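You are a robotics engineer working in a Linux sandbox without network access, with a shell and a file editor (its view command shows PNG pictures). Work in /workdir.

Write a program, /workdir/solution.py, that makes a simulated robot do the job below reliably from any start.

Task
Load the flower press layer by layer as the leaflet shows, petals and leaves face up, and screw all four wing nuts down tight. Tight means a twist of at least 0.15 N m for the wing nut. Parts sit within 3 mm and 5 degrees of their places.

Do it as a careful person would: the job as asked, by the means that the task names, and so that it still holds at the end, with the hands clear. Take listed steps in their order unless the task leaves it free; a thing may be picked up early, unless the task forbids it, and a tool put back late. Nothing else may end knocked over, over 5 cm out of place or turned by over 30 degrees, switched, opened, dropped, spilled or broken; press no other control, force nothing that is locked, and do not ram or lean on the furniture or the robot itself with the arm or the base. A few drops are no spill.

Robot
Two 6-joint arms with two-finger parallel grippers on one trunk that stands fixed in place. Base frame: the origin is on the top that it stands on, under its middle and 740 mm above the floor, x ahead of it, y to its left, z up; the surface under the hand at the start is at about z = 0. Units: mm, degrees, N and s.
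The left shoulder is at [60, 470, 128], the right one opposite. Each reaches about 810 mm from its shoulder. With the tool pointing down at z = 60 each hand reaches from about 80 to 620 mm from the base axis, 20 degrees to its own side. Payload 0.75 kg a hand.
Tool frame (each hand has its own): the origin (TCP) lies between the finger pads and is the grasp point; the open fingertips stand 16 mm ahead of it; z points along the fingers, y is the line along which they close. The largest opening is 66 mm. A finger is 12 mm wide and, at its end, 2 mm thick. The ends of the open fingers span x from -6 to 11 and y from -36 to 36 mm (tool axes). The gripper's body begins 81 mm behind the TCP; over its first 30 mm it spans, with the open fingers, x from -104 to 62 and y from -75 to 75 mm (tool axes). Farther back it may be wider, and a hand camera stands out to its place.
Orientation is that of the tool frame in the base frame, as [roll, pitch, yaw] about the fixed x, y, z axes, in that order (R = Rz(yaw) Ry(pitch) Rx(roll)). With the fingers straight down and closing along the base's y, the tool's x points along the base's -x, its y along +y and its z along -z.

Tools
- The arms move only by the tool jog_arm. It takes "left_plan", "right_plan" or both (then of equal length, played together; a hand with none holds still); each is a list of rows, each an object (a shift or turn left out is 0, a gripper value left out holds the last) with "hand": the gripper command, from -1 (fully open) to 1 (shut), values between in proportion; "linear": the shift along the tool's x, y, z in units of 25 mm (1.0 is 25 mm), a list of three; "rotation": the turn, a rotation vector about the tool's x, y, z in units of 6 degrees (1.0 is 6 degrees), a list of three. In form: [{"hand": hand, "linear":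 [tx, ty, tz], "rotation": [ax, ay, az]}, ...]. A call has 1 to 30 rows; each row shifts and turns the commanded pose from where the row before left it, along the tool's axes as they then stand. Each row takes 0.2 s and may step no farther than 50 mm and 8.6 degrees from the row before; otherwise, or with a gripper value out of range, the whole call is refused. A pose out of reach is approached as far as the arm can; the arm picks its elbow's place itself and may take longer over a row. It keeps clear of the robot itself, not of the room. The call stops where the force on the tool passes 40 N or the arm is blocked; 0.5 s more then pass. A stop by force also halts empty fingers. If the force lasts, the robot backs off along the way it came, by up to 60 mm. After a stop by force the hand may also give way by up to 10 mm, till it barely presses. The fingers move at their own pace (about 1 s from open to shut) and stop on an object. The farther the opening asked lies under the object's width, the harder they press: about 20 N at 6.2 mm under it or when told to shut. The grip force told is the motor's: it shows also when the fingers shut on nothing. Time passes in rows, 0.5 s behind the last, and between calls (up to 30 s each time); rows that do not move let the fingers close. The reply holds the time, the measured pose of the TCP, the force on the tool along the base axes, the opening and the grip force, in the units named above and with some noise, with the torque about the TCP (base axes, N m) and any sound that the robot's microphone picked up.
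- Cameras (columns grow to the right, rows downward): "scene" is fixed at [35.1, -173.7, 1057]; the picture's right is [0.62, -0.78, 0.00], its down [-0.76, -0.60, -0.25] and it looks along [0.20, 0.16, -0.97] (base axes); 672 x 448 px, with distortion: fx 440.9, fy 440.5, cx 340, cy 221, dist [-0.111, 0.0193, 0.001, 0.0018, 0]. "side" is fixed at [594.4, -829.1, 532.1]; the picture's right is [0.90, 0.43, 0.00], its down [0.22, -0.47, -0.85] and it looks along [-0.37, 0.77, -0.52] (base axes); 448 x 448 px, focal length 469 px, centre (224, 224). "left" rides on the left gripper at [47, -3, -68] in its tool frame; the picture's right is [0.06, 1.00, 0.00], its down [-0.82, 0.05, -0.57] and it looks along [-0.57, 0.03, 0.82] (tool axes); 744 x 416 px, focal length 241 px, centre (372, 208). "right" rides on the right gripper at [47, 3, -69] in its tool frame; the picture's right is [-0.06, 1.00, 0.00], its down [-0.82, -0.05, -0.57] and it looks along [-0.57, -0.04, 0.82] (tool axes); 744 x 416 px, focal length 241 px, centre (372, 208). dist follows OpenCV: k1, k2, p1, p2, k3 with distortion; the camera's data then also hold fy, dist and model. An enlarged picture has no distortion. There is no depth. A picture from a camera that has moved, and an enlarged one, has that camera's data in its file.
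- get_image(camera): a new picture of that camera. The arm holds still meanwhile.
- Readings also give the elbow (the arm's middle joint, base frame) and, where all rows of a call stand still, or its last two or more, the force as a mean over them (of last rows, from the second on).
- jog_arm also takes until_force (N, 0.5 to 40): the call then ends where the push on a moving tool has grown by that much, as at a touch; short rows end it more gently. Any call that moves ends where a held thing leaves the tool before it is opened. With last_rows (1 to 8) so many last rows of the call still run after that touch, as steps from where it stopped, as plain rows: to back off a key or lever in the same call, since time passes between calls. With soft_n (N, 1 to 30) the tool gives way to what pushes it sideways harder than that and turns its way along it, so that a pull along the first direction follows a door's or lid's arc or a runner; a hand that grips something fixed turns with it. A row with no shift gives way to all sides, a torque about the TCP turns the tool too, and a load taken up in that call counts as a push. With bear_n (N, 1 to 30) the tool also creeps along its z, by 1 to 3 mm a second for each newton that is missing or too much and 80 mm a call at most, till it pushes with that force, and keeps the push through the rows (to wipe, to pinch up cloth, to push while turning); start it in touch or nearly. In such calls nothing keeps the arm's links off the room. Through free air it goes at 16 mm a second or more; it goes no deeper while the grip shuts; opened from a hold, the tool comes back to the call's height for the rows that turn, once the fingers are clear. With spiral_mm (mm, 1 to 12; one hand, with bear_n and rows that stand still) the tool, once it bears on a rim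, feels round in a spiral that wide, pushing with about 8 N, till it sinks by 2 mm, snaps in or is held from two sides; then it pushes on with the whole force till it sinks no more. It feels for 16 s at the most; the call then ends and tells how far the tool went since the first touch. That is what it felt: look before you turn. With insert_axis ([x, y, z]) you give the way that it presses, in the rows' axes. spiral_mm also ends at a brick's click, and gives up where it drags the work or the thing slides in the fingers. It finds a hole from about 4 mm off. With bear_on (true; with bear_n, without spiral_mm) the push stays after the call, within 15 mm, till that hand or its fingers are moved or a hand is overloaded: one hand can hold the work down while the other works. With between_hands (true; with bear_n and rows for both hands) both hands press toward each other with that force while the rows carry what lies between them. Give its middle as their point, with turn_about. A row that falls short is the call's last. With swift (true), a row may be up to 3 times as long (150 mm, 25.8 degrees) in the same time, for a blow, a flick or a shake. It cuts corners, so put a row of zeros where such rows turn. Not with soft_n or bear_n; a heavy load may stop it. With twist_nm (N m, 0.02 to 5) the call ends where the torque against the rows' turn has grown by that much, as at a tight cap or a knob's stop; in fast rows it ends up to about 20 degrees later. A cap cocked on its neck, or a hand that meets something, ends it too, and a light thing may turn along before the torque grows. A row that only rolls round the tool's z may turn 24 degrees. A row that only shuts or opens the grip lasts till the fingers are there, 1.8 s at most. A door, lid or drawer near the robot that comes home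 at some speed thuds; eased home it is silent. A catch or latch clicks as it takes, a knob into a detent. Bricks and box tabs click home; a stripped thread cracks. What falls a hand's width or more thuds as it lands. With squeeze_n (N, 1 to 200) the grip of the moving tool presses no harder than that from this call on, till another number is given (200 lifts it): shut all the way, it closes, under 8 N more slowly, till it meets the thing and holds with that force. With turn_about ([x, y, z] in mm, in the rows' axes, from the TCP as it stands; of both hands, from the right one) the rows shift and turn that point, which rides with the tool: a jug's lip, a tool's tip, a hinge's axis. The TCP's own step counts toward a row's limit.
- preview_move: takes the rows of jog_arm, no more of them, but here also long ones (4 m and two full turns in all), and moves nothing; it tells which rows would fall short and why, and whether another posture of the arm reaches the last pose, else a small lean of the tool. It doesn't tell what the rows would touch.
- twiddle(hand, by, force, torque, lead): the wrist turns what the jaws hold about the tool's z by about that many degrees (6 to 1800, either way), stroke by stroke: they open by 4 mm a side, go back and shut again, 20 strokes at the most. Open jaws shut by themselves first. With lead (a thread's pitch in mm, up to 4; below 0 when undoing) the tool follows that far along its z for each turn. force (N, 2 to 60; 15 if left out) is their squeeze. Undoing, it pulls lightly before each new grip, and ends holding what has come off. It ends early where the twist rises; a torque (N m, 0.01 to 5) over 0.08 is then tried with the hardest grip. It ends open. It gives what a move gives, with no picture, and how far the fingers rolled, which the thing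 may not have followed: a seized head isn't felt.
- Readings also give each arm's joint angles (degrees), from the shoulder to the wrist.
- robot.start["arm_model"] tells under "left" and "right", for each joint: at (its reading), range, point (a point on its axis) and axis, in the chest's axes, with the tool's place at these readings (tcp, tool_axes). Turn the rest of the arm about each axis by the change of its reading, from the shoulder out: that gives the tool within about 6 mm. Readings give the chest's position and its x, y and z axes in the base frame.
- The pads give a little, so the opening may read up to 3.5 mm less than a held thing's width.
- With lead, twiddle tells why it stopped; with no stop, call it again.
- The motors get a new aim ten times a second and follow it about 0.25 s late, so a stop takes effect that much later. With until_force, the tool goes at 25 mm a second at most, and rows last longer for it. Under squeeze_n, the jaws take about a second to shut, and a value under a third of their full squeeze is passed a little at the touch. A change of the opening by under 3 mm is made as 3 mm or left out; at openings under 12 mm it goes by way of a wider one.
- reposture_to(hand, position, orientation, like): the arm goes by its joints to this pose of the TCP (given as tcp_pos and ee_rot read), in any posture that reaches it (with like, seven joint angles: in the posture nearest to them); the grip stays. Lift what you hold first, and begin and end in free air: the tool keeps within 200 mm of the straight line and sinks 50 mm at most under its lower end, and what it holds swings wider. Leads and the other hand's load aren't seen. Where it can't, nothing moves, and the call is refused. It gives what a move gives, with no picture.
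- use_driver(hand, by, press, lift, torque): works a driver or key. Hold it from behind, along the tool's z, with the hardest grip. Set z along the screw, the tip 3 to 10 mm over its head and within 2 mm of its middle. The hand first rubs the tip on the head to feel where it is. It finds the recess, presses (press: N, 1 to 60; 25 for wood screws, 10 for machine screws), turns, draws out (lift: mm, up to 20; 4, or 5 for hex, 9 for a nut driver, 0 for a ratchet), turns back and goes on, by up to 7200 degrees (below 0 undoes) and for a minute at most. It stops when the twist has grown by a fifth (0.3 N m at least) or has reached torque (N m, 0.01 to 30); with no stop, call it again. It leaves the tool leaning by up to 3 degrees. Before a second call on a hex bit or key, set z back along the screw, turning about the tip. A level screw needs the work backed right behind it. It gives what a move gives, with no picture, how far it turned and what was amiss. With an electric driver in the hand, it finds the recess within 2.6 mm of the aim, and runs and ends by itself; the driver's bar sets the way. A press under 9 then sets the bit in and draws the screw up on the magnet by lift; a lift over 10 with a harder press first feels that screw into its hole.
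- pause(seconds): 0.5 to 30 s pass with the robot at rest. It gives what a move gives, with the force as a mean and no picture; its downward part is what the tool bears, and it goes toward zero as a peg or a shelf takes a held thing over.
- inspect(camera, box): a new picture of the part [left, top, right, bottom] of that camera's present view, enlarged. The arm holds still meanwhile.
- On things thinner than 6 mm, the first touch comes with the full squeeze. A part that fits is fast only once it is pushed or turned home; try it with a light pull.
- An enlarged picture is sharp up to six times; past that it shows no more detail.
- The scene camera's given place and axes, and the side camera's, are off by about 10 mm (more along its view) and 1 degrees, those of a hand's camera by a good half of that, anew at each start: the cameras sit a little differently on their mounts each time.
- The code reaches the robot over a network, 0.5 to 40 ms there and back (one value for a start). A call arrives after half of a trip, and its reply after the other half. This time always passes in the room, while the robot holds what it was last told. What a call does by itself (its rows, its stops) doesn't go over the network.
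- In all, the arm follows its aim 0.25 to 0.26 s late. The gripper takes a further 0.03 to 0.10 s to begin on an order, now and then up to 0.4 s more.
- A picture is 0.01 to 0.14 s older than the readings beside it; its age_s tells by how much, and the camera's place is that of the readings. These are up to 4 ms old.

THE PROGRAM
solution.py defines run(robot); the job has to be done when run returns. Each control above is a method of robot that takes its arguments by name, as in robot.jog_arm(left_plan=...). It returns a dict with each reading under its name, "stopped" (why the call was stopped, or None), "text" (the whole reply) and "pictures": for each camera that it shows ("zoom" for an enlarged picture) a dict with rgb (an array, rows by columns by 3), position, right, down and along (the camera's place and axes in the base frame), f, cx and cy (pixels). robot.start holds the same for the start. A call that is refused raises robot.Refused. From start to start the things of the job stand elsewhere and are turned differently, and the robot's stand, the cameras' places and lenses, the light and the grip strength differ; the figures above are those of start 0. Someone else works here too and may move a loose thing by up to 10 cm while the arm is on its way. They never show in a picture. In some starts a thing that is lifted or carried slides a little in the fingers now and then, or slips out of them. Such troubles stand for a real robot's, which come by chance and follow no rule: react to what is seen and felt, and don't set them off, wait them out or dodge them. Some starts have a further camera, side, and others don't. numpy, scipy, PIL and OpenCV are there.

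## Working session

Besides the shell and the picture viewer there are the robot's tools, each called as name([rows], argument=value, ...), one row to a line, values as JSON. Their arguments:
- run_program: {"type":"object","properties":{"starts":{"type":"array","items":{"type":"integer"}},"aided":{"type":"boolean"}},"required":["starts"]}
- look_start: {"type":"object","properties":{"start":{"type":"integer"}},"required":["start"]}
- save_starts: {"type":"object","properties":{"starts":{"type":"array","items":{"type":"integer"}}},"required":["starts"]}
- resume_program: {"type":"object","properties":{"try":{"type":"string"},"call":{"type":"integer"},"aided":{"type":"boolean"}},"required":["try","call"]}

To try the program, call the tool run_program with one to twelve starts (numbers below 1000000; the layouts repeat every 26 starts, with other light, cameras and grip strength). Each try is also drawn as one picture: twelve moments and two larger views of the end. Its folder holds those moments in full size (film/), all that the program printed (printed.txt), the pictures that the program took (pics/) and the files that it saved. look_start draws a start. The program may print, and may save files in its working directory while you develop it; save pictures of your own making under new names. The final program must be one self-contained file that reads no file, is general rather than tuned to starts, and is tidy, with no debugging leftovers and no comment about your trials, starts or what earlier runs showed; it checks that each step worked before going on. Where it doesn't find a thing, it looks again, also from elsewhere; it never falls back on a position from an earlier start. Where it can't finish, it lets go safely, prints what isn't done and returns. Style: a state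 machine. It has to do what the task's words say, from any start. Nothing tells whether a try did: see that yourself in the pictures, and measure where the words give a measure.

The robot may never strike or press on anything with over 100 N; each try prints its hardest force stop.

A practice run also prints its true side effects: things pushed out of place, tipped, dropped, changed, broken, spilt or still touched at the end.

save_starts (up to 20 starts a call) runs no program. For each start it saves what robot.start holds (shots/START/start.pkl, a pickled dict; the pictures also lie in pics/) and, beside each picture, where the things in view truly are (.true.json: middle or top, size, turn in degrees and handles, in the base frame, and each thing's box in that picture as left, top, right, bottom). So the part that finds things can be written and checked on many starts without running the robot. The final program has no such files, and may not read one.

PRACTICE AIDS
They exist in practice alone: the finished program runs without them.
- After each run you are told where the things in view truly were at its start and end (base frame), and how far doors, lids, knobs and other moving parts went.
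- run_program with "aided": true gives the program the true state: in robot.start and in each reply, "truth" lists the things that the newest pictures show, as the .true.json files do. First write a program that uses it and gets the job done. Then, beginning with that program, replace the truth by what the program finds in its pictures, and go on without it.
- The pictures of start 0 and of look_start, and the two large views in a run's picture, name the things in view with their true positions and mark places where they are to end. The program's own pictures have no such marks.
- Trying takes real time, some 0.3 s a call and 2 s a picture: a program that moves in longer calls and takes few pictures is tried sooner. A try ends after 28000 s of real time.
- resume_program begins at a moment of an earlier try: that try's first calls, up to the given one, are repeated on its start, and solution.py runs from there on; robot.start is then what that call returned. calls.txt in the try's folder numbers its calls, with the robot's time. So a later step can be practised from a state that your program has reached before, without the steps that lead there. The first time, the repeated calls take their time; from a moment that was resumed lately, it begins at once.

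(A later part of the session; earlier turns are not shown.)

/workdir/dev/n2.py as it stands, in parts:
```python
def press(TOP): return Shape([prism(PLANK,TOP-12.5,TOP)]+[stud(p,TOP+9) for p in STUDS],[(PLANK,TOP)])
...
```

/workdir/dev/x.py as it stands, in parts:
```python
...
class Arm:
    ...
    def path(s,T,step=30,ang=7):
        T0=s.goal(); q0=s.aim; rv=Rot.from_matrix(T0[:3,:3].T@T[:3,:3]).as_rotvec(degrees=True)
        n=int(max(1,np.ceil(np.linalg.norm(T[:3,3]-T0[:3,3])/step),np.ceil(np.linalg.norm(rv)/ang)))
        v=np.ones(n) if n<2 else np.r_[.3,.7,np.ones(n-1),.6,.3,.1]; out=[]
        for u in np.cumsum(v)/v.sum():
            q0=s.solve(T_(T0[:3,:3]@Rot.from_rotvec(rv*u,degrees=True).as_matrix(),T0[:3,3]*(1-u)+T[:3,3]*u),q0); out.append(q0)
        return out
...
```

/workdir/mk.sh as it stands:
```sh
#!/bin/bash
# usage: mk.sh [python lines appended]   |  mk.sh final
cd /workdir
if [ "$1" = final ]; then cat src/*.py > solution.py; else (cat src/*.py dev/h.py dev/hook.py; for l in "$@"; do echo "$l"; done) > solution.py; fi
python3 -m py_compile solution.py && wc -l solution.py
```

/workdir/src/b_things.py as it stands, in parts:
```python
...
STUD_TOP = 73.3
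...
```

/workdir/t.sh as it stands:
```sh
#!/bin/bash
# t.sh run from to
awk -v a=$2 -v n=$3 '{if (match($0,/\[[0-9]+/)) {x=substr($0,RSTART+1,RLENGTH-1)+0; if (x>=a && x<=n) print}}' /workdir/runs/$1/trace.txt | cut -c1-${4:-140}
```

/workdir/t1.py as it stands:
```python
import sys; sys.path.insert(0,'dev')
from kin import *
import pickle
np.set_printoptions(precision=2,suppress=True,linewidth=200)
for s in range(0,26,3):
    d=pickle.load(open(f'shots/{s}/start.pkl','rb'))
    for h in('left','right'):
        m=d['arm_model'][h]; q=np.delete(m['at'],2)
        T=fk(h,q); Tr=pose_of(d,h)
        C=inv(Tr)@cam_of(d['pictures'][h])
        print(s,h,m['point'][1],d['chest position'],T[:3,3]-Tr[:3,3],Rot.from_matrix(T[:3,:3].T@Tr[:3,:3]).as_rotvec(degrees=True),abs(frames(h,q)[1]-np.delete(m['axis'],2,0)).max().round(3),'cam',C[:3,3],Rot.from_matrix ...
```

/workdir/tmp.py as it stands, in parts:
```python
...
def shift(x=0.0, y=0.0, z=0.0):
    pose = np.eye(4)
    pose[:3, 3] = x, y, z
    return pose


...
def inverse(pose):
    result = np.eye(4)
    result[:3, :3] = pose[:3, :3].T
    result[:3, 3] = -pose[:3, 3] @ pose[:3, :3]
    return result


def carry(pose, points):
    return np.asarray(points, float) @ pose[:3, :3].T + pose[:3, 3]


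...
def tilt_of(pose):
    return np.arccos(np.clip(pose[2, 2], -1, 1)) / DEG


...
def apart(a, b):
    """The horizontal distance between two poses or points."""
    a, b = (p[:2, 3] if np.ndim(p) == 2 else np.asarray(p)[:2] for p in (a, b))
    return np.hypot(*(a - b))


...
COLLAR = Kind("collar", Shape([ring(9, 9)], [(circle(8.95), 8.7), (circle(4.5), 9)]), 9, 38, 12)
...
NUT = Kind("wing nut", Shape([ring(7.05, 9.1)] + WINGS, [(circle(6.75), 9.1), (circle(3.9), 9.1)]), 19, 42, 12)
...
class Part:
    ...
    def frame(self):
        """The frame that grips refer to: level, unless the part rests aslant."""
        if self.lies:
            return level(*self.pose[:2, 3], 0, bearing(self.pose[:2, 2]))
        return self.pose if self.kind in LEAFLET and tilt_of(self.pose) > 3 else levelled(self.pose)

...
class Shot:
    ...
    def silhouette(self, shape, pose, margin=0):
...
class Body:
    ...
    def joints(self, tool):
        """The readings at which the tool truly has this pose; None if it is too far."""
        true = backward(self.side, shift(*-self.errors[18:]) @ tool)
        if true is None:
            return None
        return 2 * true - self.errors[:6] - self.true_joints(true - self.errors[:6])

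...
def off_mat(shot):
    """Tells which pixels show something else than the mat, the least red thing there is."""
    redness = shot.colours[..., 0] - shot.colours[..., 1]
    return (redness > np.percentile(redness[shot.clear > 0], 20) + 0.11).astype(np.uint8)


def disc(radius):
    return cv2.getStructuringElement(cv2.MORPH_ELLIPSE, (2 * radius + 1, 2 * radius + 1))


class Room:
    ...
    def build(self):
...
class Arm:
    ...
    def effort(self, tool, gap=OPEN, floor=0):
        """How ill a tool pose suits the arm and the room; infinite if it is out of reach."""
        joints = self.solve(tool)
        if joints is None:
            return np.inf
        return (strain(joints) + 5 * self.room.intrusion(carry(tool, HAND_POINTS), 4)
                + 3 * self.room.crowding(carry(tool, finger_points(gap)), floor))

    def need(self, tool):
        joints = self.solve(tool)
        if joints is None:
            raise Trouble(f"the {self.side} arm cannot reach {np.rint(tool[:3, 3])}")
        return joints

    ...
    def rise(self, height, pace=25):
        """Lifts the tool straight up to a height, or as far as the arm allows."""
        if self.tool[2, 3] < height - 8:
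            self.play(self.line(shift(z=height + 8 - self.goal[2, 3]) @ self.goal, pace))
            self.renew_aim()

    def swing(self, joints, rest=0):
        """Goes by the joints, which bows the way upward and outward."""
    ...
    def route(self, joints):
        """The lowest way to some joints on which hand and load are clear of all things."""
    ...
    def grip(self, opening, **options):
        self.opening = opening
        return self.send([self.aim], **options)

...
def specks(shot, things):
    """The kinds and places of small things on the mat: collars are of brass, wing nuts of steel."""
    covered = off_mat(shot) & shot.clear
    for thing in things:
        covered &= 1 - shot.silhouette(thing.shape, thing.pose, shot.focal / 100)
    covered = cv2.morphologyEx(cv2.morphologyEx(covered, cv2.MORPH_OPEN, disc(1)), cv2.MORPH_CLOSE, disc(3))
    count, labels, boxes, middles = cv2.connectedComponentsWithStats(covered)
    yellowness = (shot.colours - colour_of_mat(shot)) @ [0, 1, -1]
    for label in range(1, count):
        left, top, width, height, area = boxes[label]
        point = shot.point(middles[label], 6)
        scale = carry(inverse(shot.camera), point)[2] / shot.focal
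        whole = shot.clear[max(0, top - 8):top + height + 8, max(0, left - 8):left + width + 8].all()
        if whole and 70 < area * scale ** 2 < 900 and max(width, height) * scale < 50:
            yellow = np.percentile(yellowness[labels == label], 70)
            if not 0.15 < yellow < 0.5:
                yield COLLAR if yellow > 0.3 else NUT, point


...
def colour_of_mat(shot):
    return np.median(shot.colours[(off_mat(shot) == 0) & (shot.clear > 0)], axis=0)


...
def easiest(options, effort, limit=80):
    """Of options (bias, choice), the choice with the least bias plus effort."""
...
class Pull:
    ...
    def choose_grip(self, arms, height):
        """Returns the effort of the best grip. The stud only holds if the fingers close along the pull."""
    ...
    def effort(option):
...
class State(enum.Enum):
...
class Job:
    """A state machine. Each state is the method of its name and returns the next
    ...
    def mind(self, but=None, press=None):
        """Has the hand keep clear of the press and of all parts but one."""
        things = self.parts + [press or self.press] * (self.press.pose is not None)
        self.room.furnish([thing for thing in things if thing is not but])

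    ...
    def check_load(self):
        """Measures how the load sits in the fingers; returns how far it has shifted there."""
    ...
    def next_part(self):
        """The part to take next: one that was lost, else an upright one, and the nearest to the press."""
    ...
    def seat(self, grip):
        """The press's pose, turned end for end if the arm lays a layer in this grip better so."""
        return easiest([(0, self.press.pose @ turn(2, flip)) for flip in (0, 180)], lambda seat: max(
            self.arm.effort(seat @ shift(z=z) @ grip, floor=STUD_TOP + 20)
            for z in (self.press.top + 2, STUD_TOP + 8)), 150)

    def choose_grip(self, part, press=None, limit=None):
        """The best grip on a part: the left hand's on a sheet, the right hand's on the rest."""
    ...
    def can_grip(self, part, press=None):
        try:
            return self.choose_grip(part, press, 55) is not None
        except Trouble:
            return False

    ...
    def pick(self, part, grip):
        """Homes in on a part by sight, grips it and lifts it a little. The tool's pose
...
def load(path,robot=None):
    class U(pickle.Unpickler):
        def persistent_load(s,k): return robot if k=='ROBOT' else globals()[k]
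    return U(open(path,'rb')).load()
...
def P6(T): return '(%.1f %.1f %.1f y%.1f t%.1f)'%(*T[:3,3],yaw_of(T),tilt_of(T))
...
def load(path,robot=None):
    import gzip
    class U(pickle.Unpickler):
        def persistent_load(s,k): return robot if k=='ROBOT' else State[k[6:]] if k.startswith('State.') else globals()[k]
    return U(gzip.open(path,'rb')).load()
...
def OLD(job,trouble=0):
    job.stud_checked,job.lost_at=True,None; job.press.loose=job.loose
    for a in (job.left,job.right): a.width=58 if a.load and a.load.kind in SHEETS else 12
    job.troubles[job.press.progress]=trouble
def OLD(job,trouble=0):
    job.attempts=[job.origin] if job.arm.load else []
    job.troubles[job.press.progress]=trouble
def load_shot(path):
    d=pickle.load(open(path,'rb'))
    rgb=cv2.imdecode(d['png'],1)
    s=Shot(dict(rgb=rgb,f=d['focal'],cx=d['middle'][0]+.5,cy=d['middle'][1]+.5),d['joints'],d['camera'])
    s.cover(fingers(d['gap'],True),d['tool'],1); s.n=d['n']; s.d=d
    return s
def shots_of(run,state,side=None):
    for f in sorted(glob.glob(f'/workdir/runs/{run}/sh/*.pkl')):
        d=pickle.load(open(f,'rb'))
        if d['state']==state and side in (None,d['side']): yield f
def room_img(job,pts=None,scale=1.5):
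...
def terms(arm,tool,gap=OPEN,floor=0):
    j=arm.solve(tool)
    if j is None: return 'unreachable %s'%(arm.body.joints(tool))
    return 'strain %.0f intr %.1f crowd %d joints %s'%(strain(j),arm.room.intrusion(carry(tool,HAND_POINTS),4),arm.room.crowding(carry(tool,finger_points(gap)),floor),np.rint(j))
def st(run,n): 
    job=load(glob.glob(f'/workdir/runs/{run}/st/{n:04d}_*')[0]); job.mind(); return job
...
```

```bash
cd /workdir; cat dev/l0.py; cat dev/room.py; cat dev/t1.py; ls runs/048_start9/st | head -40; ls runs/048_start12/st | tail -20
```

```text
def load_shot(path):
    d=pickle.load(open(path,'rb'))
    rgb=cv2.imdecode(d['png'],1)
    s=Shot(dict(rgb=rgb,f=d['focal'],cx=d['middle'][0]+.5,cy=d['middle'][1]+.5),d['joints'],d['camera'])
    s.cover(fingers(d['gap'],True),d['tool'],1); s.n=d['n']; s.d=d
    return s
def shots_of(run,state,side=None):
    for f in sorted(glob.glob(f'/workdir/runs/{run}/sh/*.pkl')):
        d=pickle.load(open(f,'rb'))
        if d['state']==state and side in (None,d['side']): yield f
def room_img(job,pts=None,scale=1.5):
    r=job.room; h=r.tight
    im=cv2.applyColorMap(np.clip(h*2.5,0,255).astype(np.uint8),cv2.COLORMAP_VIRIDIS)
    if pts is not None:
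        for p in pts:
            c=r.cells(p); bad=r.at(r.snug,p[None])[0]+4>p[2]
            if bad or np.random.rand()<.3: im[c[0],c[1]]=(0,0,255) if bad else (255,255,255)
    im=im[20:320,100:580][::-1,::-1]
    return cv2.resize(im,None,fx=scale,fy=scale,interpolation=cv2.INTER_NEAREST)
def terms(arm,tool,gap=OPEN,floor=0):
    j=arm.solve(tool)
    if j is None: return 'unreachable %s'%(arm.body.joints(tool))
    return 'strain %.0f intr %.1f crowd %d joints %s'%(strain(j),arm.room.intrusion(carry(tool,HAND_POINTS),4),arm.room.crowding(carry(tool,finger_points(gap)),floor),np.rint(j))
def st(run,n): 
    job=load(glob.glob(f'/workdir/runs/{run}/st/{n:04d}_*')[0]); job.mind(); return job
def last_before(run,n,name):
    return max(int(os.path.basename(f)[:4]) for f in glob.glob(f'/workdir/runs/{run}/st/*_{name}.pkl') if int(os.path.basename(f)[:4])<=n)
import re
# surveys offline: specks + fits in the zooms that were taken
n_ok=0;low=[];res={}
for run in sorted(glob.glob('/workdir/runs/048_*')):
    name=os.path.basename(run); sts=sorted(glob.glob(run+'/st/*.pkl'))
    for f in shots_of(name,'SURVEY','right'):
        s=load_shot(f)
        if s.d['box'] is not None:
            job=load([x for x in sts if int(os.path.basename(x)[:4])<s.n][-1]); sp=list(specks(s,[job.press])); continue
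        c=s.point(np.flip(s.clear.shape)/2,6)
        near=[x for x in sp if apart(x[1],c)<25]
        tr=[t for t in s.d['truth'] or [] if t['name'] in('collar','wing nut') and apart(np.array(t['centre']),c)<25 and t['centre'][2]<20]
        if not near:
            if tr: print('no speck',name,s.n,tr[0]['name'])
            continue
        kind,point=min(near,key=lambda x:apart(x[1],c))
        fit=fit_small_part(s,kind,point)
        if tr and all(t['name']!=kind.name for t in tr): print('wrong kind',name,s.n)
        res.setdefault((kind.name,round(tilt_of(fit.pose)/30)),[]).append(fit.score)
        if fit.score<0.6: print('low',name,s.n,kind.name,'%.2f'%fit.score,P6(fit.pose),[t['centre'] for t in tr])
for k,v in res.items(): print(k,len(v),np.percentile(v,[0,10,50]))
for run,n,p in (('048_start7',1054,(309,-396)),('048_start2',912,(118,-188)),('048_start2',1243,(298.6,-217.4)),('048_start22',104,(311,-532))):
    s=load_shot(f'/workdir/runs/{run}/sh/{n:04d}.pkl'); f=fit_small_part(s,NUT,np.array(p)); print(run,n,f.score,P6(f.pose))
0002_PREPARE.pkl
0010_FIND_PRESS.pkl
0018_CALIBRATE.pkl
0035_SURVEY.pkl
0059_MOVE_PRESS.pkl
0077_FIND_PRESS.pkl
0082_CALIBRATE.pkl
0109_SURVEY.pkl
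0134_SURVEY.pkl
0148_SIGHT_PRESS.pkl
0151_LAY_LAYER.pkl
0183_SIGHT_PRESS.pkl
0187_LAY_LAYER.pkl
0216_SIGHT_PRESS.pkl
0220_LAY_LAYER.pkl
0249_SIGHT_PRESS.pkl
0253_LAY_LAYER.pkl
0283_SIGHT_PRESS.pkl
0287_LAY_LAYER.pkl
0318_SIGHT_PRESS.pkl
0322_LAY_LAYER.pkl
0357_SIGHT_PRESS.pkl
0361_LAY_LAYER.pkl
0384_RECOVER.pkl
0386_RECOVER.pkl
0393_FIND_PRESS.pkl
0396_SURVEY.pkl
0410_SIGHT_PRESS.pkl
0413_LAY_LAYER.pkl
0434_RECOVER.pkl
0442_FIND_PRESS.pkl
0445_SURVEY.pkl
0459_SIGHT_PRESS.pkl
0462_LAY_LAYER.pkl
0485_RECOVER.pkl
0691_FIND_PRESS.pkl
0694_SURVEY.pkl
0719_CHECK_STUD.pkl
0722_FETCH_PART.pkl
0749_SET_COLLAR.pkl
0779_SET_COLLAR.pkl
0812_RECOVER.pkl
0814_FIND_PRESS.pkl
0818_SURVEY.pkl
0840_CHECK_STUD.pkl
0843_RECOVER.pkl
0845_FIND_PRESS.pkl
0848_SURVEY.pkl
0869_CHECK_STUD.pkl
0872_RECOVER.pkl
0874_FIND_PRESS.pkl
0877_SURVEY.pkl
0898_CHECK_STUD.pkl
0902_FETCH_PART.pkl
0906_RECOVER.pkl
```

```bash
cd /workdir; cat > dev/t2.py <<'EOF'
ims=[]
for n in (54,55,56,57,128,129,130,131):
    try: s=load_shot(f'/workdir/runs/048_start9/sh/{n:04d}.pkl')
    except FileNotFoundError: continue
    print(n,s.d['box'],s.d['state'])
    if s.d['box'] is not None:
        sts=sorted(glob.glob('/workdir/runs/048_start9/st/*.pkl'))
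        job=load([x for x in sts if int(os.path.basename(x)[:4])<s.n][-1]); print([(k.name,p.round()) for k,p in specks(s,[job.press])])
    im=np.ascontiguousarray(s.rgb[...,::-1]).copy(); cv2.putText(im,str(n),(5,30),0,1,(0,0,255),2); ims.append(im)
while len(ims)%2: ims.append(ims[-1]*0)
cv2.imwrite('v/a.jpg',np.vstack([np.hstack(ims[i:i+2]) for i in range(0,len(ims),2)]))
EOF
cat solution.py dev/l0.py dev/room.py dev/t2.py > tmp.py && python3 tmp.py
```

```text
55 (186, 0, 558, 208) SURVEY
[('wing nut', array([  44., -298.,    6.])), ('wing nut', array([ 227., -272.,    6.]))]
56 None SURVEY
57 None SURVEY
129 (186, 0, 558, 208) SURVEY
[('wing nut', array([  46., -299.,    6.])), ('wing nut', array([  94., -280.,    6.])), ('wing nut', array([ 229., -276.,    6.]))]
130 None SURVEY
131 None SURVEY
```

View /workdir/v/a.jpg

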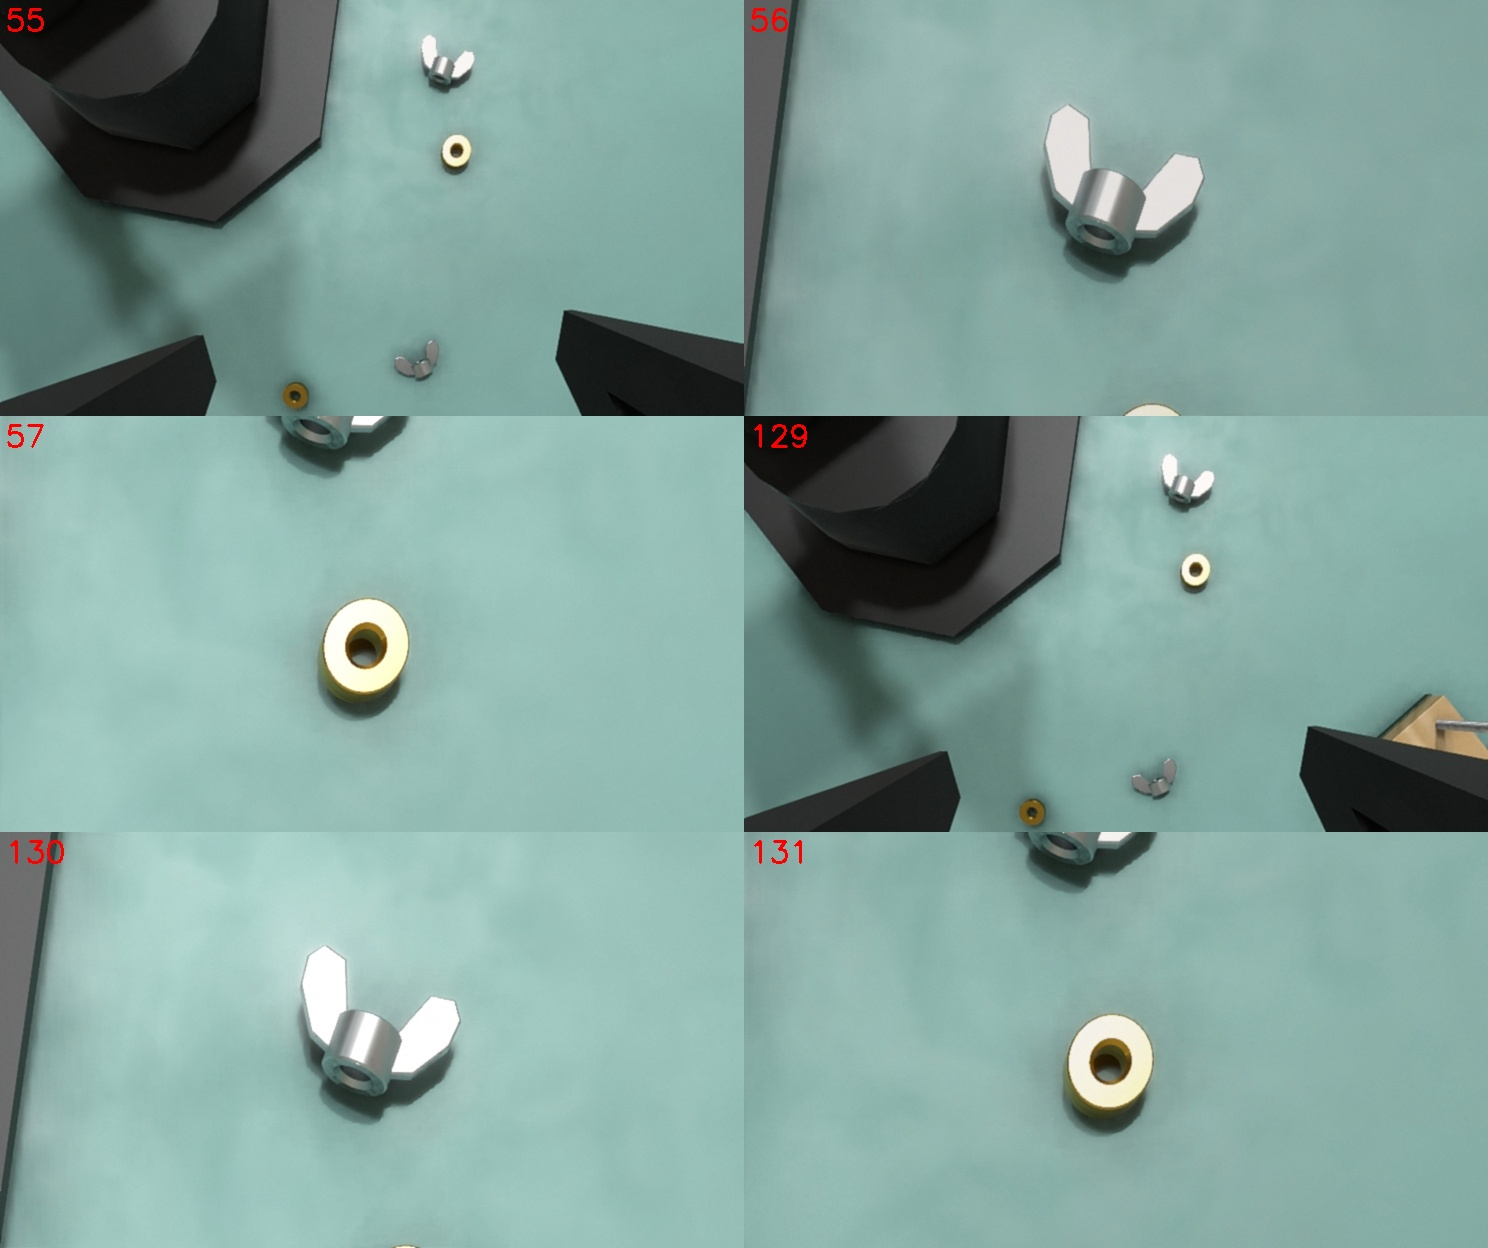

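```bash
cd /workdir; cat > dev/t2.py <<'EOF'
rows=[]
def specks2(shot, things):
    covered = off_mat(shot) & shot.clear
    for thing in things:
        covered &= 1 - shot.silhouette(thing.shape, thing.pose, shot.focal / 100)
    covered = cv2.morphologyEx(cv2.morphologyEx(covered, cv2.MORPH_OPEN, disc(1)), cv2.MORPH_CLOSE, disc(3))
    count, labels, boxes, middles = cv2.connectedComponentsWithStats(covered)
    yellowness = (shot.colours - colour_of_mat(shot)) @ [0, 1, -1]
    for label in range(1, count):
        left, top, width, height, area = boxes[label]
        point = shot.point(middles[label], 6)
        scale = carry(inverse(shot.camera), point)[2] / shot.focal
        whole = shot.clear[max(0, top - 8):top + height + 8, max(0, left - 8):left + width + 8].all()
        if whole and 70 < area * scale ** 2 < 900 and max(width, height) * scale < 50:
            yield point,np.percentile(yellowness[labels == label], [70,85,90,95])
for run in sorted(glob.glob('/workdir/runs/048_*')):
    name=os.path.basename(run); sts=sorted(glob.glob(run+'/st/*.pkl'))
    for f in shots_of(name,'SURVEY','right'):
        s=load_shot(f)
        if s.d['box'] is not None:
            job=load([x for x in sts if int(os.path.basename(x)[:4])<s.n][-1])
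            for p,y in specks2(s,[job.press]):
                tr=[t for t in s.d['truth'] or [] if t['name'] in('collar','wing nut') and apart(np.array(t['centre']),p)<20]
                rows.append((tr[0]['name'] if tr else '?',name,s.n,p.round(),y))
for k in ('collar','wing nut','?'):
    Y=np.array([r[4] for r in rows if r[0]==k]); print(k,len(Y)); print(np.percentile(Y,[0,2,10,50,90,98,100],axis=0).T)
for r in rows:
    if r[0]=='?' and r[4][2]>0.12 or r[0]=='collar' and r[4][2]<0.6 or r[0]=='wing nut' and r[4][2]>0.12: print(r)
EOF
cat solution.py dev/l0.py dev/room.py dev/t2.py > tmp.py && python3 tmp.py
```

```text
collar 283
[[0.14 0.77 0.82 0.86 0.91 0.92 0.94]
 [0.24 0.81 0.88 0.92 0.95 0.97 0.98]
 [0.33 0.82 0.9  0.94 0.97 0.98 1.  ]
 [0.45 0.85 0.92 0.96 1.   1.02 1.05]]
wing nut 146
[[-0.05 -0.02 -0.    0.01  0.03  0.04  0.05]
 [-0.03 -0.01  0.    0.02  0.03  0.04  0.06]
 [-0.01  0.    0.01  0.02  0.04  0.05  0.06]
 [ 0.    0.01  0.01  0.03  0.04  0.06  0.07]]
? 219
[[-0.05 -0.03 -0.02  0.01  0.09  0.89  0.93]
 [-0.03 -0.01  0.    0.01  0.15  0.95  0.97]
 [-0.02 -0.01  0.01  0.02  0.17  0.96  0.99]
 [-0.02 -0.    0.01  0.02  0.18  0.98  1.01]]
('?', '048_start12', 35, array([ 264., -108.,    6.]), array([0.85, 0.91, 0.92, 0.94]))
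('?', '048_start12', 54, array([  60., -141.,    6.]), array([0.78, 0.82, 0.83, 0.84]))
('?', '048_start12', 54, array([ 264., -106.,    6.]), array([0.84, 0.88, 0.91, 0.94]))
('?', '048_start2', 926, array([320.,  -1.,   6.]), array([0.2 , 0.24, 0.25, 0.26]))
('?', '048_start2', 1091, array([325., -33.,   6.]), array([0.16, 0.25, 0.27, 0.27]))
('?', '048_start2', 1091, array([321.,  -2.,   6.]), array([0.2 , 0.25, 0.27, 0.28]))
('?', '048_start2', 1257, array([316.,  -5.,   6.]), array([0.19, 0.25, 0.26, 0.27]))
('?', '048_start23', 1189, array([342.,  -5.,   6.]), array([0.14, 0.18, 0.2 , 0.21]))
('?', '048_start5', 32, array([254.,  45.,   6.]), array([0.92, 0.96, 0.98, 1.  ]))
('?', '048_start5', 32, array([331.,  14.,   6.]), array([0.89, 0.95, 0.96, 0.99]))
('?', '048_start5', 40, array([254.,  46.,   6.]), array([0.9 , 0.97, 0.99, 1.01]))
('?', '048_start5', 40, array([330.,  14.,   6.]), array([0.87, 0.94, 0.96, 0.98]))
('?', '048_start5', 42, array([330.,  14.,   6.]), array([0.93, 0.97, 0.98, 1.  ]))
('?', '048_start5', 44, array([ 402., -143.,    6.]), array([0.91, 0.95, 0.96, 0.98]))
('?', '048_start5', 48, array([ 402., -143.,    6.]), array([0.9 , 0.95, 0.97, 1.  ]))
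('?', '048_start7', 1062, array([300.,   6.,   6.]), array([0.11, 0.18, 0.19, 0.22]))
('?', '048_start7', 1066, array([311., -11.,   6.]), array([0.14, 0.22, 0.25, 0.26]))
('?', '048_start7', 1447, array([307.,  -3.,   6.]), array([0.08, 0.14, 0.16, 0.17]))
('?', '048_start7', 1450, array([317., -19.,   6.]), array([0.15, 0.21, 0.23, 0.24]))
('?', '048_start7', 1484, array([331., -24.,   6.]), array([0.21, 0.25, 0.26, 0.27]))
('?', '048_start7', 1516, array([325., -62.,   6.]), array([0.18, 0.27, 0.29, 0.29]))
('?', '048_start7', 1516, array([327., -30.,   6.]), array([0.25, 0.28, 0.29, 0.3 ]))
('?', '048_start7', 1530, array([341., -23.,   6.]), array([0.18, 0.23, 0.24, 0.25]))
('collar', '048_start9', 55, array([  92., -278.,    6.]), array([0.17, 0.27, 0.36, 0.48]))
('collar', '048_start9', 129, array([  94., -280.,    6.]), array([0.14, 0.24, 0.33, 0.45]))
```

```bash
cd /workdir; python3 - <<'EOF'
import sys; sys.path.insert(0,'dev'); from sub import *
sub('f_find.py','''            yellow = np.percentile(yellowness[labels == label], 70)
            if not 0.15 < yellow < 0.5:
                yield COLLAR if yellow > 0.3 else NUT, point''','''            yellow = np.percentile(yellowness[labels == label], 95)
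            if not 0.12 < yellow < 0.35:
                yield NUT if yellow < 0.2 else COLLAR, point''')
EOF
./mk.sh; cat > dev/t2.py <<'EOF'
for run,n in (('048_start12',902),('048_start12',779)):
    job=st(run,n); job.attempts=[]; job.room.build(); job.mind()
    print(P6(job.press.pose))
    for p in job.parts:
        if p.kind in (COLLAR,NUT):
            try:
                g=job.choose_grip(p,limit=200); T=p.frame@g
                print(p.kind.name,P6(p.pose),'grip',P6(T),terms(job.right,T,p.opening), job.can_grip(p))
            except Trouble as e: print(p.kind.name,P6(p.pose),e)
cv2.imwrite('v/a.jpg',room_img(job))
EOF
cat solution.py dev/l0.py dev/room.py dev/t2.py > tmp.py && python3 tmp.py; ./t.sh 048_start12 779 906 200 | tail -40
```

```text
2229 solution.py
(238.2 -41.3 0.3 y147.4 t0.0)
wing nut (267.5 -273.4 7.3 y-109.5 t94.6) grip (248.0 -266.5 15.4 y-19.6 t152.0) strain 0 intr 0.0 crowd 0 joints [ 69.   2. 139. -46.  42. -59.] True
wing nut (372.8 -410.4 -0.2 y-12.7 t0.0) grip (374.3 -410.7 17.3 y167.3 t180.0) strain 0 intr 0.0 crowd 0 joints [ 13.   8. 125.  -5.  45.  26.] True
wing nut (307.0 -402.4 0.1 y156.5 t0.1) grip (305.6 -401.8 17.6 y-23.5 t180.0) strain 0 intr 0.0 crowd 0 joints [  18.   -3.  138.   -5.   42. -138.] True
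collar (95.5 -348.6 0.4 y-0.0 t0.1) grip (97.6 -340.7 15.7 y-105.0 t160.0) strain 3 intr 0.0 crowd 0 joints [ 77.  -9. 149.  -5.  57.   2.] True
wing nut (89.3 -1.5 7.3 y-43.5 t97.5) grip (89.1 -7.5 16.8 y136.9 t180.0) strain 0 intr 0.0 crowd 0 joints [ 89.  30.  88.  -5.  59. 132.] False
(237.9 -41.6 0.1 y147.5 t0.0)
collar (200.9 -230.8 0.3 y-0.0 t0.1) grip (204.9 -230.8 17.8 y180.0 t180.0) strain 0 intr 0.0 crowd 0 joints [ 61.   1. 133.  -5.  43.  62.] True
wing nut (268.0 -272.4 7.0 y-110.5 t89.5) grip (248.6 -265.2 15.4 y-20.5 t152.0) strain 0 intr 0.0 crowd 0 joints [ 69.   2. 139. -46.  43. -59.] True
wing nut (309.0 -402.0 -0.2 y156.1 t0.1) grip (307.6 -401.4 17.3 y-23.9 t180.0) strain 0 intr 0.0 crowd 0 joints [  18.   -2.  138.   -5.   42. -138.] True
wing nut (371.2 -412.3 0.3 y168.2 t0.1) grip (372.7 -412.6 17.8 y168.2 t180.0) strain 0 intr 0.0 crowd 0 joints [ 13.   7. 125.  -5.  45.  25.] True
collar (94.5 -347.9 -0.0 y-0.0 t0.1) grip (96.7 -340.0 15.3 y-105.0 t160.0) strain 3 intr 0.0 crowd 0 joints [ 77.  -9. 149.  -5.  57.   2.] True
wing nut (88.3 -1.1 7.5 y-42.1 t89.6) grip (88.3 -7.2 16.8 y137.9 t180.0) strain 0 intr 0.0 crowd 0 joints [ 89.  30.  88.  -5.  59. 131.] False
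[845 1352s] == FIND_PRESS right L9 C3 N0 (238.1 -41.8 0.1 y147.3 t0.0)
    [848] find_press press s=0.87 n=484 (239.2 -40.3 -0.2 y147.4 t0.6) 
[848 1355s] == SURVEY right L9 C3 N0 (239.2 -40.3 0.0 y147.4 t0.0)
    [851] fit_small_part collar s=0.46 n=162 (263.4 -269.9 -0.0 y0.0 t0.0) 
    [851] fit_small_part wing_nut s=0.85 n=123 (267.3 -273.4 6.7 y-110.9 t93.0) 
    [852] fit_small_part collar s=0.50 n=62 (306.6 -394.9 8.8 y9.7 t90.1) 
    [852] fit_small_part wing_nut s=0.84 n=97 (308.2 -401.8 -0.3 y156.2 t0.1) 
    [859] fit_small_part collar s=0.40 n=202 (372.4 -409.2 0.3 y-0.0 t0.1) 
    [859] fit_small_part wing_nut s=0.88 n=146 (372.6 -412.1 -0.4 y-12.4 t0.1) 
    [868] fit_small_part collar s=0.27 n=179 (82.9 -5.1 0.2 y0.0 t0.0) 
    [868] fit_small_part wing_nut s=0.86 n=145 (88.6 -1.3 7.2 y-42.0 t90.0) 
    [869] fit_small_part collar s=0.76 n=162 (96.0 -348.2 0.1 y0.0 t0.1) 
    [869] fit_small_part wing_nut s=0.37 n=118 (91.7 -346.9 10.6 y63.0 t119.7) 
[869 1379s] parts wing nut(267.3 -273.4 6.7 y-110.9 t93.0) wing nut(308.2 -401.8 -0.3 y156.2 t0.1) wing nut(372.6 -412.1 -0.4 y-12.4 t0.1) wing nut(88.6 -1.3 7.2 y-42.0 t90.0) collar(96.0 -348.2 0.1 y
[869 1379s] == CHECK_STUD right L9 C3 N0 (239.2 -40.3 0.0 y147.4 t0.0)
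    [871] sight press s=0.79 n=318 (239.5 -42.6 0.3 y147.5 t0.3) 
    [872] count_part collar s=0.33 n=325 (310.2 -52.4 55.4 y147.5 t0.0) 
[872 1386s] !! TROUBLE there is no room for the hand
[872 1386s] == RECOVER right L9 C3 N0 (239.4 -43.0 0.3 y147.5 t0.0)
[874 1388s] == FIND_PRESS right L9 C3 N0 (239.4 -43.0 0.3 y147.5 t0.0)
    [877] find_press press s=0.87 n=484 (239.3 -40.8 -0.1 y147.4 t0.6) 
[877 1393s] == SURVEY right L9 C3 N0 (239.4 -40.8 0.0 y147.3 t0.0)
    [880] fit_small_part collar s=0.48 n=72 (260.9 -265.9 9.0 y-15.8 t88.3) 
    [880] fit_small_part wing_nut s=0.75 n=145 (267.5 -273.4 7.3 y-109.5 t94.6) 
    [881] fit_small_part collar s=0.42 n=135 (378.1 -418.4 9.0 y-136.4 t88.3) 
    [881] fit_small_part wing_nut s=0.83 n=97 (372.8 -410.4 -0.2 y-12.7 t0.0) 
    [892] fit_small_part collar s=0.53 n=60 (309.8 -395.6 9.1 y-13.7 t91.0) 
    [892] fit_small_part wing_nut s=0.82 n=105 (307.0 -402.4 0.1 y156.5 t0.1) 
    [895] fit_small_part collar s=0.76 n=148 (95.5 -348.6 0.4 y-0.0 t0.1) 
    [895] fit_small_part wing_nut s=0.35 n=96 (96.2 -344.9 0.1 y78.4 t0.0) 
    [898] fit_small_part collar s=0.47 n=66 (86.7 -10.7 9.0 y-130.0 t92.1) 
    [898] fit_small_part wing_nut s=0.83 n=139 (89.3 -1.5 7.3 y-43.5 t97.5) 
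[898 1419s] parts wing nut(267.5 -273.4 7.3 y-109.5 t94.6) wing nut(372.8 -410.4 -0.2 y-12.7 t0.0) wing nut(307.0 -402.4 0.1 y156.5 t0.1) collar(95.5 -348.6 0.4 y-0.0 t0.1) wing nut(89.3 -1.5 7.3 y-43
[898 1419s] == CHECK_STUD right L9 C3 N0 (239.4 -40.8 0.0 y147.3 t0.0)
    [901] sight press s=0.90 n=400 (238.1 -41.3 0.3 y147.4 t0.0) 
    [902] count_part collar s=0.11 n=291 (304.3 -50.1 56.5 y147.4 t0.0) 
[902 1428s] == FETCH_PART right L9 C3 N0 (238.2 -41.3 0.3 y147.4 t0.0)
    [905] pick collar s=0.92 n=240 (95.1 -347.7 0.7 y-0.0 t0.2) 
[906 1434s] !! TROUBLE the arm fell short
[906 1434s] == RECOVER right L9 C3 N0 (238.2 -41.3 0.3 y147.4 t0.0)
```

View /workdir/v/a.jpg

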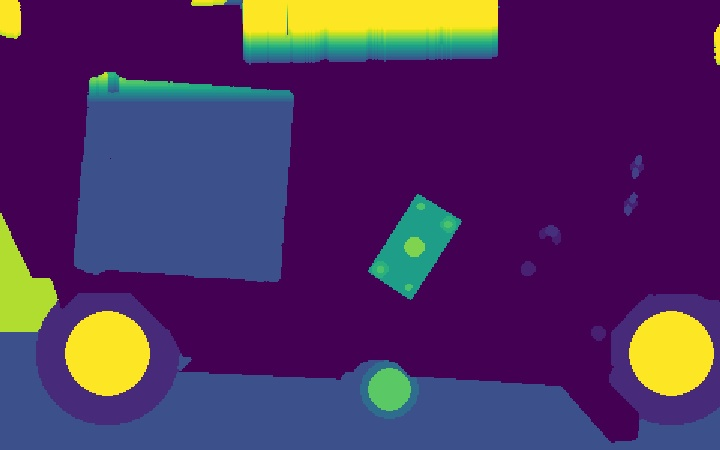

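```bash
cd /workdir; ./t.sh 048_start9 361 386 200; awk '$1>=372 && $1<=380' runs/048_start9/log.txt | cut -c1-260; cat > dev/exp.py <<'EOF'
def EXP(job):
    OLD(job,0); job.room.build(); job.mind()
    def lay(self):
        arm,press=self.arm,self.press
        part=self.next_part(); grip=self.choose_grip(part); seat=self.seat(grip)
        self.pick(part,grip); print('picked',P6(arm.carried),arm.joints)
        def look():
            for cam in ('scene','side'):
                try: self.robot.get_image(camera=cam)
                except Exception as e: pass
            try: sh=self.check_load()
            except Trouble as e: sh=str(e)
            print(self.robot.n,'shift',sh,P6(arm.carried),'aslant %.1f'%tilt_of(grip@arm.hold),arm.joints)
        over=seat@shift(z=STUD_TOP+30)
        tool=easiest([(0, over @ shift(y=side) @ grip) for side in (-100, 100)],lambda tool: arm.effort(tool) + apart(tool, arm.tool) / 50)
        stops=arm.route(arm.need(tool)); print('stops',np.round(stops)); h=arm.body.tool(stops[0])[2,3]
        for z in np.arange(arm.tool[2,3]+22,h+10,22): arm.rise(z); look()
        a=arm.joints.copy()
        for s in (0.08,0.16,0.3,0.6,1): arm.swing(a+(stops[-1]-a)*s,2); look()
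        return State.DONE
    Job.lay_layer=lay
EOF
./mk.sh "$(cat dev/exp.py)" 'RESUME="/workdir/runs/048_start9/st/0361_LAY_LAYER.pkl"' 'FIX=EXP'
```

```text
    [361] sight press s=0.88 n=358 (213.7 -71.9 -0.1 y55.9 t0.1) 
[361 575s] == LAY_LAYER left L6 C0 N0 (213.8 -71.9 -0.1 y55.9 t0.0)
    [365] pick card s=0.99 n=445 (187.7 369.5 16.3 y7.2 t0.3) 
    [369] pick card s=0.98 n=441 (187.7 369.5 16.1 y7.2 t0.5) 
[372 594s]    creep 3 calls, miss [-0.44 -0.46 -0.48]
    [376] check_load card s=0.95 n=378 (184.5 371.6 33.2 y6.9 t0.2) 
    [379] check_load card s=0.98 n=416 (133.2 -10.4 98.3 y55.8 t25.3) 
    [380] lay_layer press s=0.86 n=144 (213.8 -72.8 0.1 y55.9 t0.2) 
    [384] check_load card s=0.97 n=414 (213.4 -69.5 103.3 y55.9 t24.8) 
[384 608s] !! TROUBLE the card hangs aslant in the fingers
[384 608s] == RECOVER left L6 C0 N0 (213.8 -71.9 -0.1 y55.9 t0.0)
[386 614s] !! TROUBLE stopped in row 20 (left hand): the arm was blocked (upper arm on something outside); the commanded pose is now the measured one
[386 614s] == RECOVER left L6 C0 N0 (213.8 -71.9 -0.1 y55.9 t0.0)
372 jog_arm 593.6 left 1 {} [205.4, 363.5, 24.3] [24.6, -6.6, 0.0, 143.6, 12.2, 59.1, 20.9] [1.7, -0.6, 3.8] [0.12, 0.24, -0.09] 65.7 0.1
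373 jog_arm 594.3 left 1 {} [203.8, 364.0, 24.8] [24.6, -6.7, 0.0, 143.6, 12.2, 59.7, 20.9] [3.2, -1.4, -4.2] [-0.08, -0.25, 0.06] 65.7 0.1
374 jog_arm 595.4 left 1 {'squeeze_n': 5} [203.6, 364.3, 25.0] [24.4, -6.7, 0.0, 143.6, 12.3, 59.8, 20.8] [1.3, -1.0, 0.4] [-0.07, -0.29, 0.02] 59.7 3.0
375 jog_arm 597.0 left 5 {} [200.3, 365.6, 41.8] [24.4, -9.8, 0.0, 142.7, 11.9, 64.3, 21.5] [-0.1, -0.6, -7.5] [-0.15, -0.27, 0.1] 59.9 3.5
376 inspect 597.0 left 0 {}      
377 jog_arm 598.4 left 4 {} [201.7, 364.4, 78.7] [24.4, -15.1, 0.0, 138.8, 11.3, 73.3, 23.9] [-0.7, 0.1, -6.2] [-0.15, -0.23, 0.08] 59.7 3.1
378 jog_arm 603.1 left 21 {} [135.0, -18.4, 115.1] [75.0, 17.9, 0.0, 90.8, 19.3, 55.2, 119.4] [-0.4, 3.6, 0.7] [0.24, 0.11, -0.08] 59.7 3.4
379 get_image 603.1 left 0 {}      
380 inspect 603.1 left 0 {}      
2252 solution.py
```

resume_program(try="048_start9", call=361, aided=true)

```text
start 9: the program ran to its end; ended at 606 s after 41 calls; force stops 0; side effects: press card is still touched; picture: runs/049_start9/film.png
truly, at the start (base frame, mm): press base middle [279.0, -42.0, 37.0], turned 86.0 degrees; press card middle [237.0, 100.0, 18.0], turned 7.0 degrees; blotter middle [398.0, 215.0, 17.0], turned 7.0 degrees; press card middle [224.0, 189.0, 18.0], turned 8.0 degrees; blotter middle [372.0, 393.0, 17.0], turned 10.0 degrees; press card middle [211.0, 278.0, 18.0], turned 10.0 degrees; blotter middle [411.0, 125.0, 17.0], turned 10.0 degrees; press card middle [198.0, 367.0, 18.0], turned 7.0 degrees; press pad middle [385.0, 304.0, 19.0], turned 8.0 degrees; top board middle [456.0, -251.0, 19.0], turned -74.0 degrees; collar middle [96.0, -283.0, 5.0], turned 150.0 degrees; collar middle [418.0, 23.0, 5.0], turned -57.0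 degrees; collar middle [269.0, -362.0, 5.0], turned -107.0 degrees; collar middle [485.0, -392.0, 5.0], turned 99.0 degrees; wing nut middle [438.0, -73.0, 7.0], turned 159.0 degrees; wing nut middle [339.0, -213.0, 7.0], turned -79.0 degrees
truly, at the end (base frame, mm): press base middle [217.0, -74.0, 37.0], turned 55.0 degrees; press card middle [217.0, -75.0, 23.0], turned 56.0 degrees; blotter middle [218.0, -74.0, 26.0], turned 56.0 degrees; press card middle [215.0, -73.0, 28.0], turned 56.0 degrees; blotter middle [217.0, -75.0, 31.0], turned 55.0 degrees; press card middle [216.0, -74.0, 33.0], turned 55.0 degrees; blotter middle [218.0, -75.0, 36.0], turned -124.0 degrees; press card middle [136.0, -12.0, 95.0], turned 56.0 degrees; press pad middle [385.0, 304.0, 19.0], turned 8.0 degrees; top board middle [456.0, -251.0, 19.0], turned -74.0 degrees; collar middle [96.0, -283.0, 5.0], turned 150.0 degrees; collar middle [418.0, 23.0, 5.0], turned -57.0 degrees; collar middle [269.0, -362.0, 5.0], turned -107.0 degrees; collar middle [485.0, -392.0, 5.0], turned 99.0 degrees; wing nut middle [438.0, -73.0, 7.0], turned 159.0 degrees; wing nut middle [339.0, -213.0, 7.0], turned -79.0 degrees
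picked (185.0 371.3 33.0 y7.4 t0.3) [ 24.36 -10.33 142.93  12.    64.12  22.05]
stops [[ 24. -15. 139.  11.  72.  24.]
 [ 75.  18.  90.  20.  55. 119.]]
378 shift 27.187109005376854 (186.2 370.7 57.9 y7.7 t21.3) aslant 22.1 [ 24.5  -14.03 140.34  11.52  70.36  23.45]
382 shift 2.8268323625929233 (186.2 371.2 78.6 y7.6 t23.4) aslant 24.2 [ 24.48 -16.82 138.1   11.17  75.31  24.38]
386 shift 0.4399710624833736 (197.2 350.5 77.4 y10.5 t25.2) aslant 24.5 [ 28.6  -13.9  135.24  11.72  73.43  31.89]
390 shift 0.20506595822920087 (210.3 325.3 80.6 y14.1 t27.3) aslant 24.5 [ 32.54 -11.48 131.57  12.47  71.77  39.38]
394 shift 0.4162178765165782 (225.5 275.6 85.2 y20.2 t30.3) aslant 24.6 [ 39.85  -6.56 124.71  13.3   69.33  52.91]
398 shift 0.44331531302256494 (223.1 153.5 89.9 y36.6 t32.0) aslant 24.7 [ 54.83   4.08 110.46  15.95  63.19  81.43]
402 shift 0.4306536199894199 (132.7 -9.7 94.3 y56.3 t25.4) aslant 24.5 [ 75.02  18.18  91.    19.3   55.25 119.59]
calls 402 time 605.7
```

```bash
cd /workdir; ls runs/049_start9 runs/049_start9/pics | head -50; awk '$1<=383' runs/049_start9/log.txt | cut -c1-220 | tail -14
```

```text
runs/049_start9:
calls.txt
film
film.png
log.txt
ov
pics
printed.txt
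sh
solution.py
st
trace.txt

runs/049_start9/pics:
406_zoom.json
406_zoom.png
411_zoom.json
411_zoom.png
413_zoom.json
413_zoom.png
420_zoom.json
420_zoom.png
422_scene.json
422_scene.png
423_side.json
423_side.png
424_left.json
424_left.png
426_scene.json
426_scene.png
427_side.json
427_side.png
428_left.json
428_left.png
430_scene.json
430_scene.png
431_side.json
431_side.png
432_left.json
432_left.png
434_scene.json
434_scene.png
435_side.json
435_side.png
436_left.json
436_left.png
438_scene.json
438_scene.png
439_side.json
439_side.png
370 jog_arm 588.7 left 1 {} [204.9, 363.8, 25.1] [24.3, -7.2, 0.0, 143.9, 12.4, 59.1, 20.6] [1.3, -1.0, 4.2] [0.14, 0.24, -0.09] 65.7 0.1
371 jog_arm 589.5 left 1 {} [203.7, 364.5, 25.6] [24.3, -7.2, 0.0, 143.9, 12.4, 59.4, 20.6] [-0.4, 1.1, -2.2] [-0.01, -0.29, 0.03] 65.7 0.0
372 jog_arm 590.6 left 1 {'squeeze_n': 5} [203.2, 365.0, 25.9] [24.3, -7.2, 0.0, 143.9, 12.3, 59.7, 20.9] [1.5, -0.4, 0.0] [0.01, -0.19, -0.03] 59.5 6.6
373 jog_arm 592.1 left 5 {} [200.6, 365.3, 42.5] [24.3, -10.3, 0.0, 142.8, 12.0, 64.2, 22.0] [1.0, 0.3, -7.2] [-0.13, -0.34, 0.11] 59.7 7.2
374 inspect 592.1 left 0 {}      
375 jog_arm 593.9 left 3 {} [201.1, 364.4, 67.7] [24.5, -14.0, 0.0, 140.3, 11.5, 70.4, 23.4] [0.5, -0.3, -5.6] [-0.2, -0.21, 0.12] 59.7 5.2
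376 get_image 593.9 right 0 {}      
377 get_image 593.9 right 0 {}      
378 get_image 593.9 left 0 {}      
379 jog_arm 595.2 left 3 {} [200.9, 364.7, 88.5] [24.5, -16.7, 0.0, 138.0, 11.2, 75.3, 24.3] [0.2, -0.6, -6.5] [-0.15, -0.27, 0.13] 59.7 5.2
380 get_image 595.2 right 0 {}      
381 get_image 595.2 right 0 {}      
382 get_image 595.2 left 0 {}      
383 jog_arm 596.9 left 5 {} [211.3, 343.2, 87.9] [28.6, -13.8, 0.0, 135.1, 11.7, 73.5, 31.9] [-2.5, 2.1, -0.4] [0.19, 0.2, -0.12] 59.7 5.4
```

```bash
cd /workdir; python3 - <<'EOF'
import cv2,numpy as np
P='runs/049_start9/pics/'
a=cv2.imread(P+'422_scene.png'); b=cv2.imread(P+'423_side.png'); c=cv2.imread(P+'424_left.png'); d=cv2.imread(P+'420_zoom.png')
print(a.shape,b.shape,c.shape,d.shape)
top=np.hstack([a,b,np.zeros((448,1488-672-448,3),np.uint8)]); cv2.imwrite('v/a.jpg',np.vstack([top,np.hstack([d,c])]))
EOF
```

```text
(448, 672, 3) (448, 448, 3) (416, 744, 3) (416, 744, 3)
```

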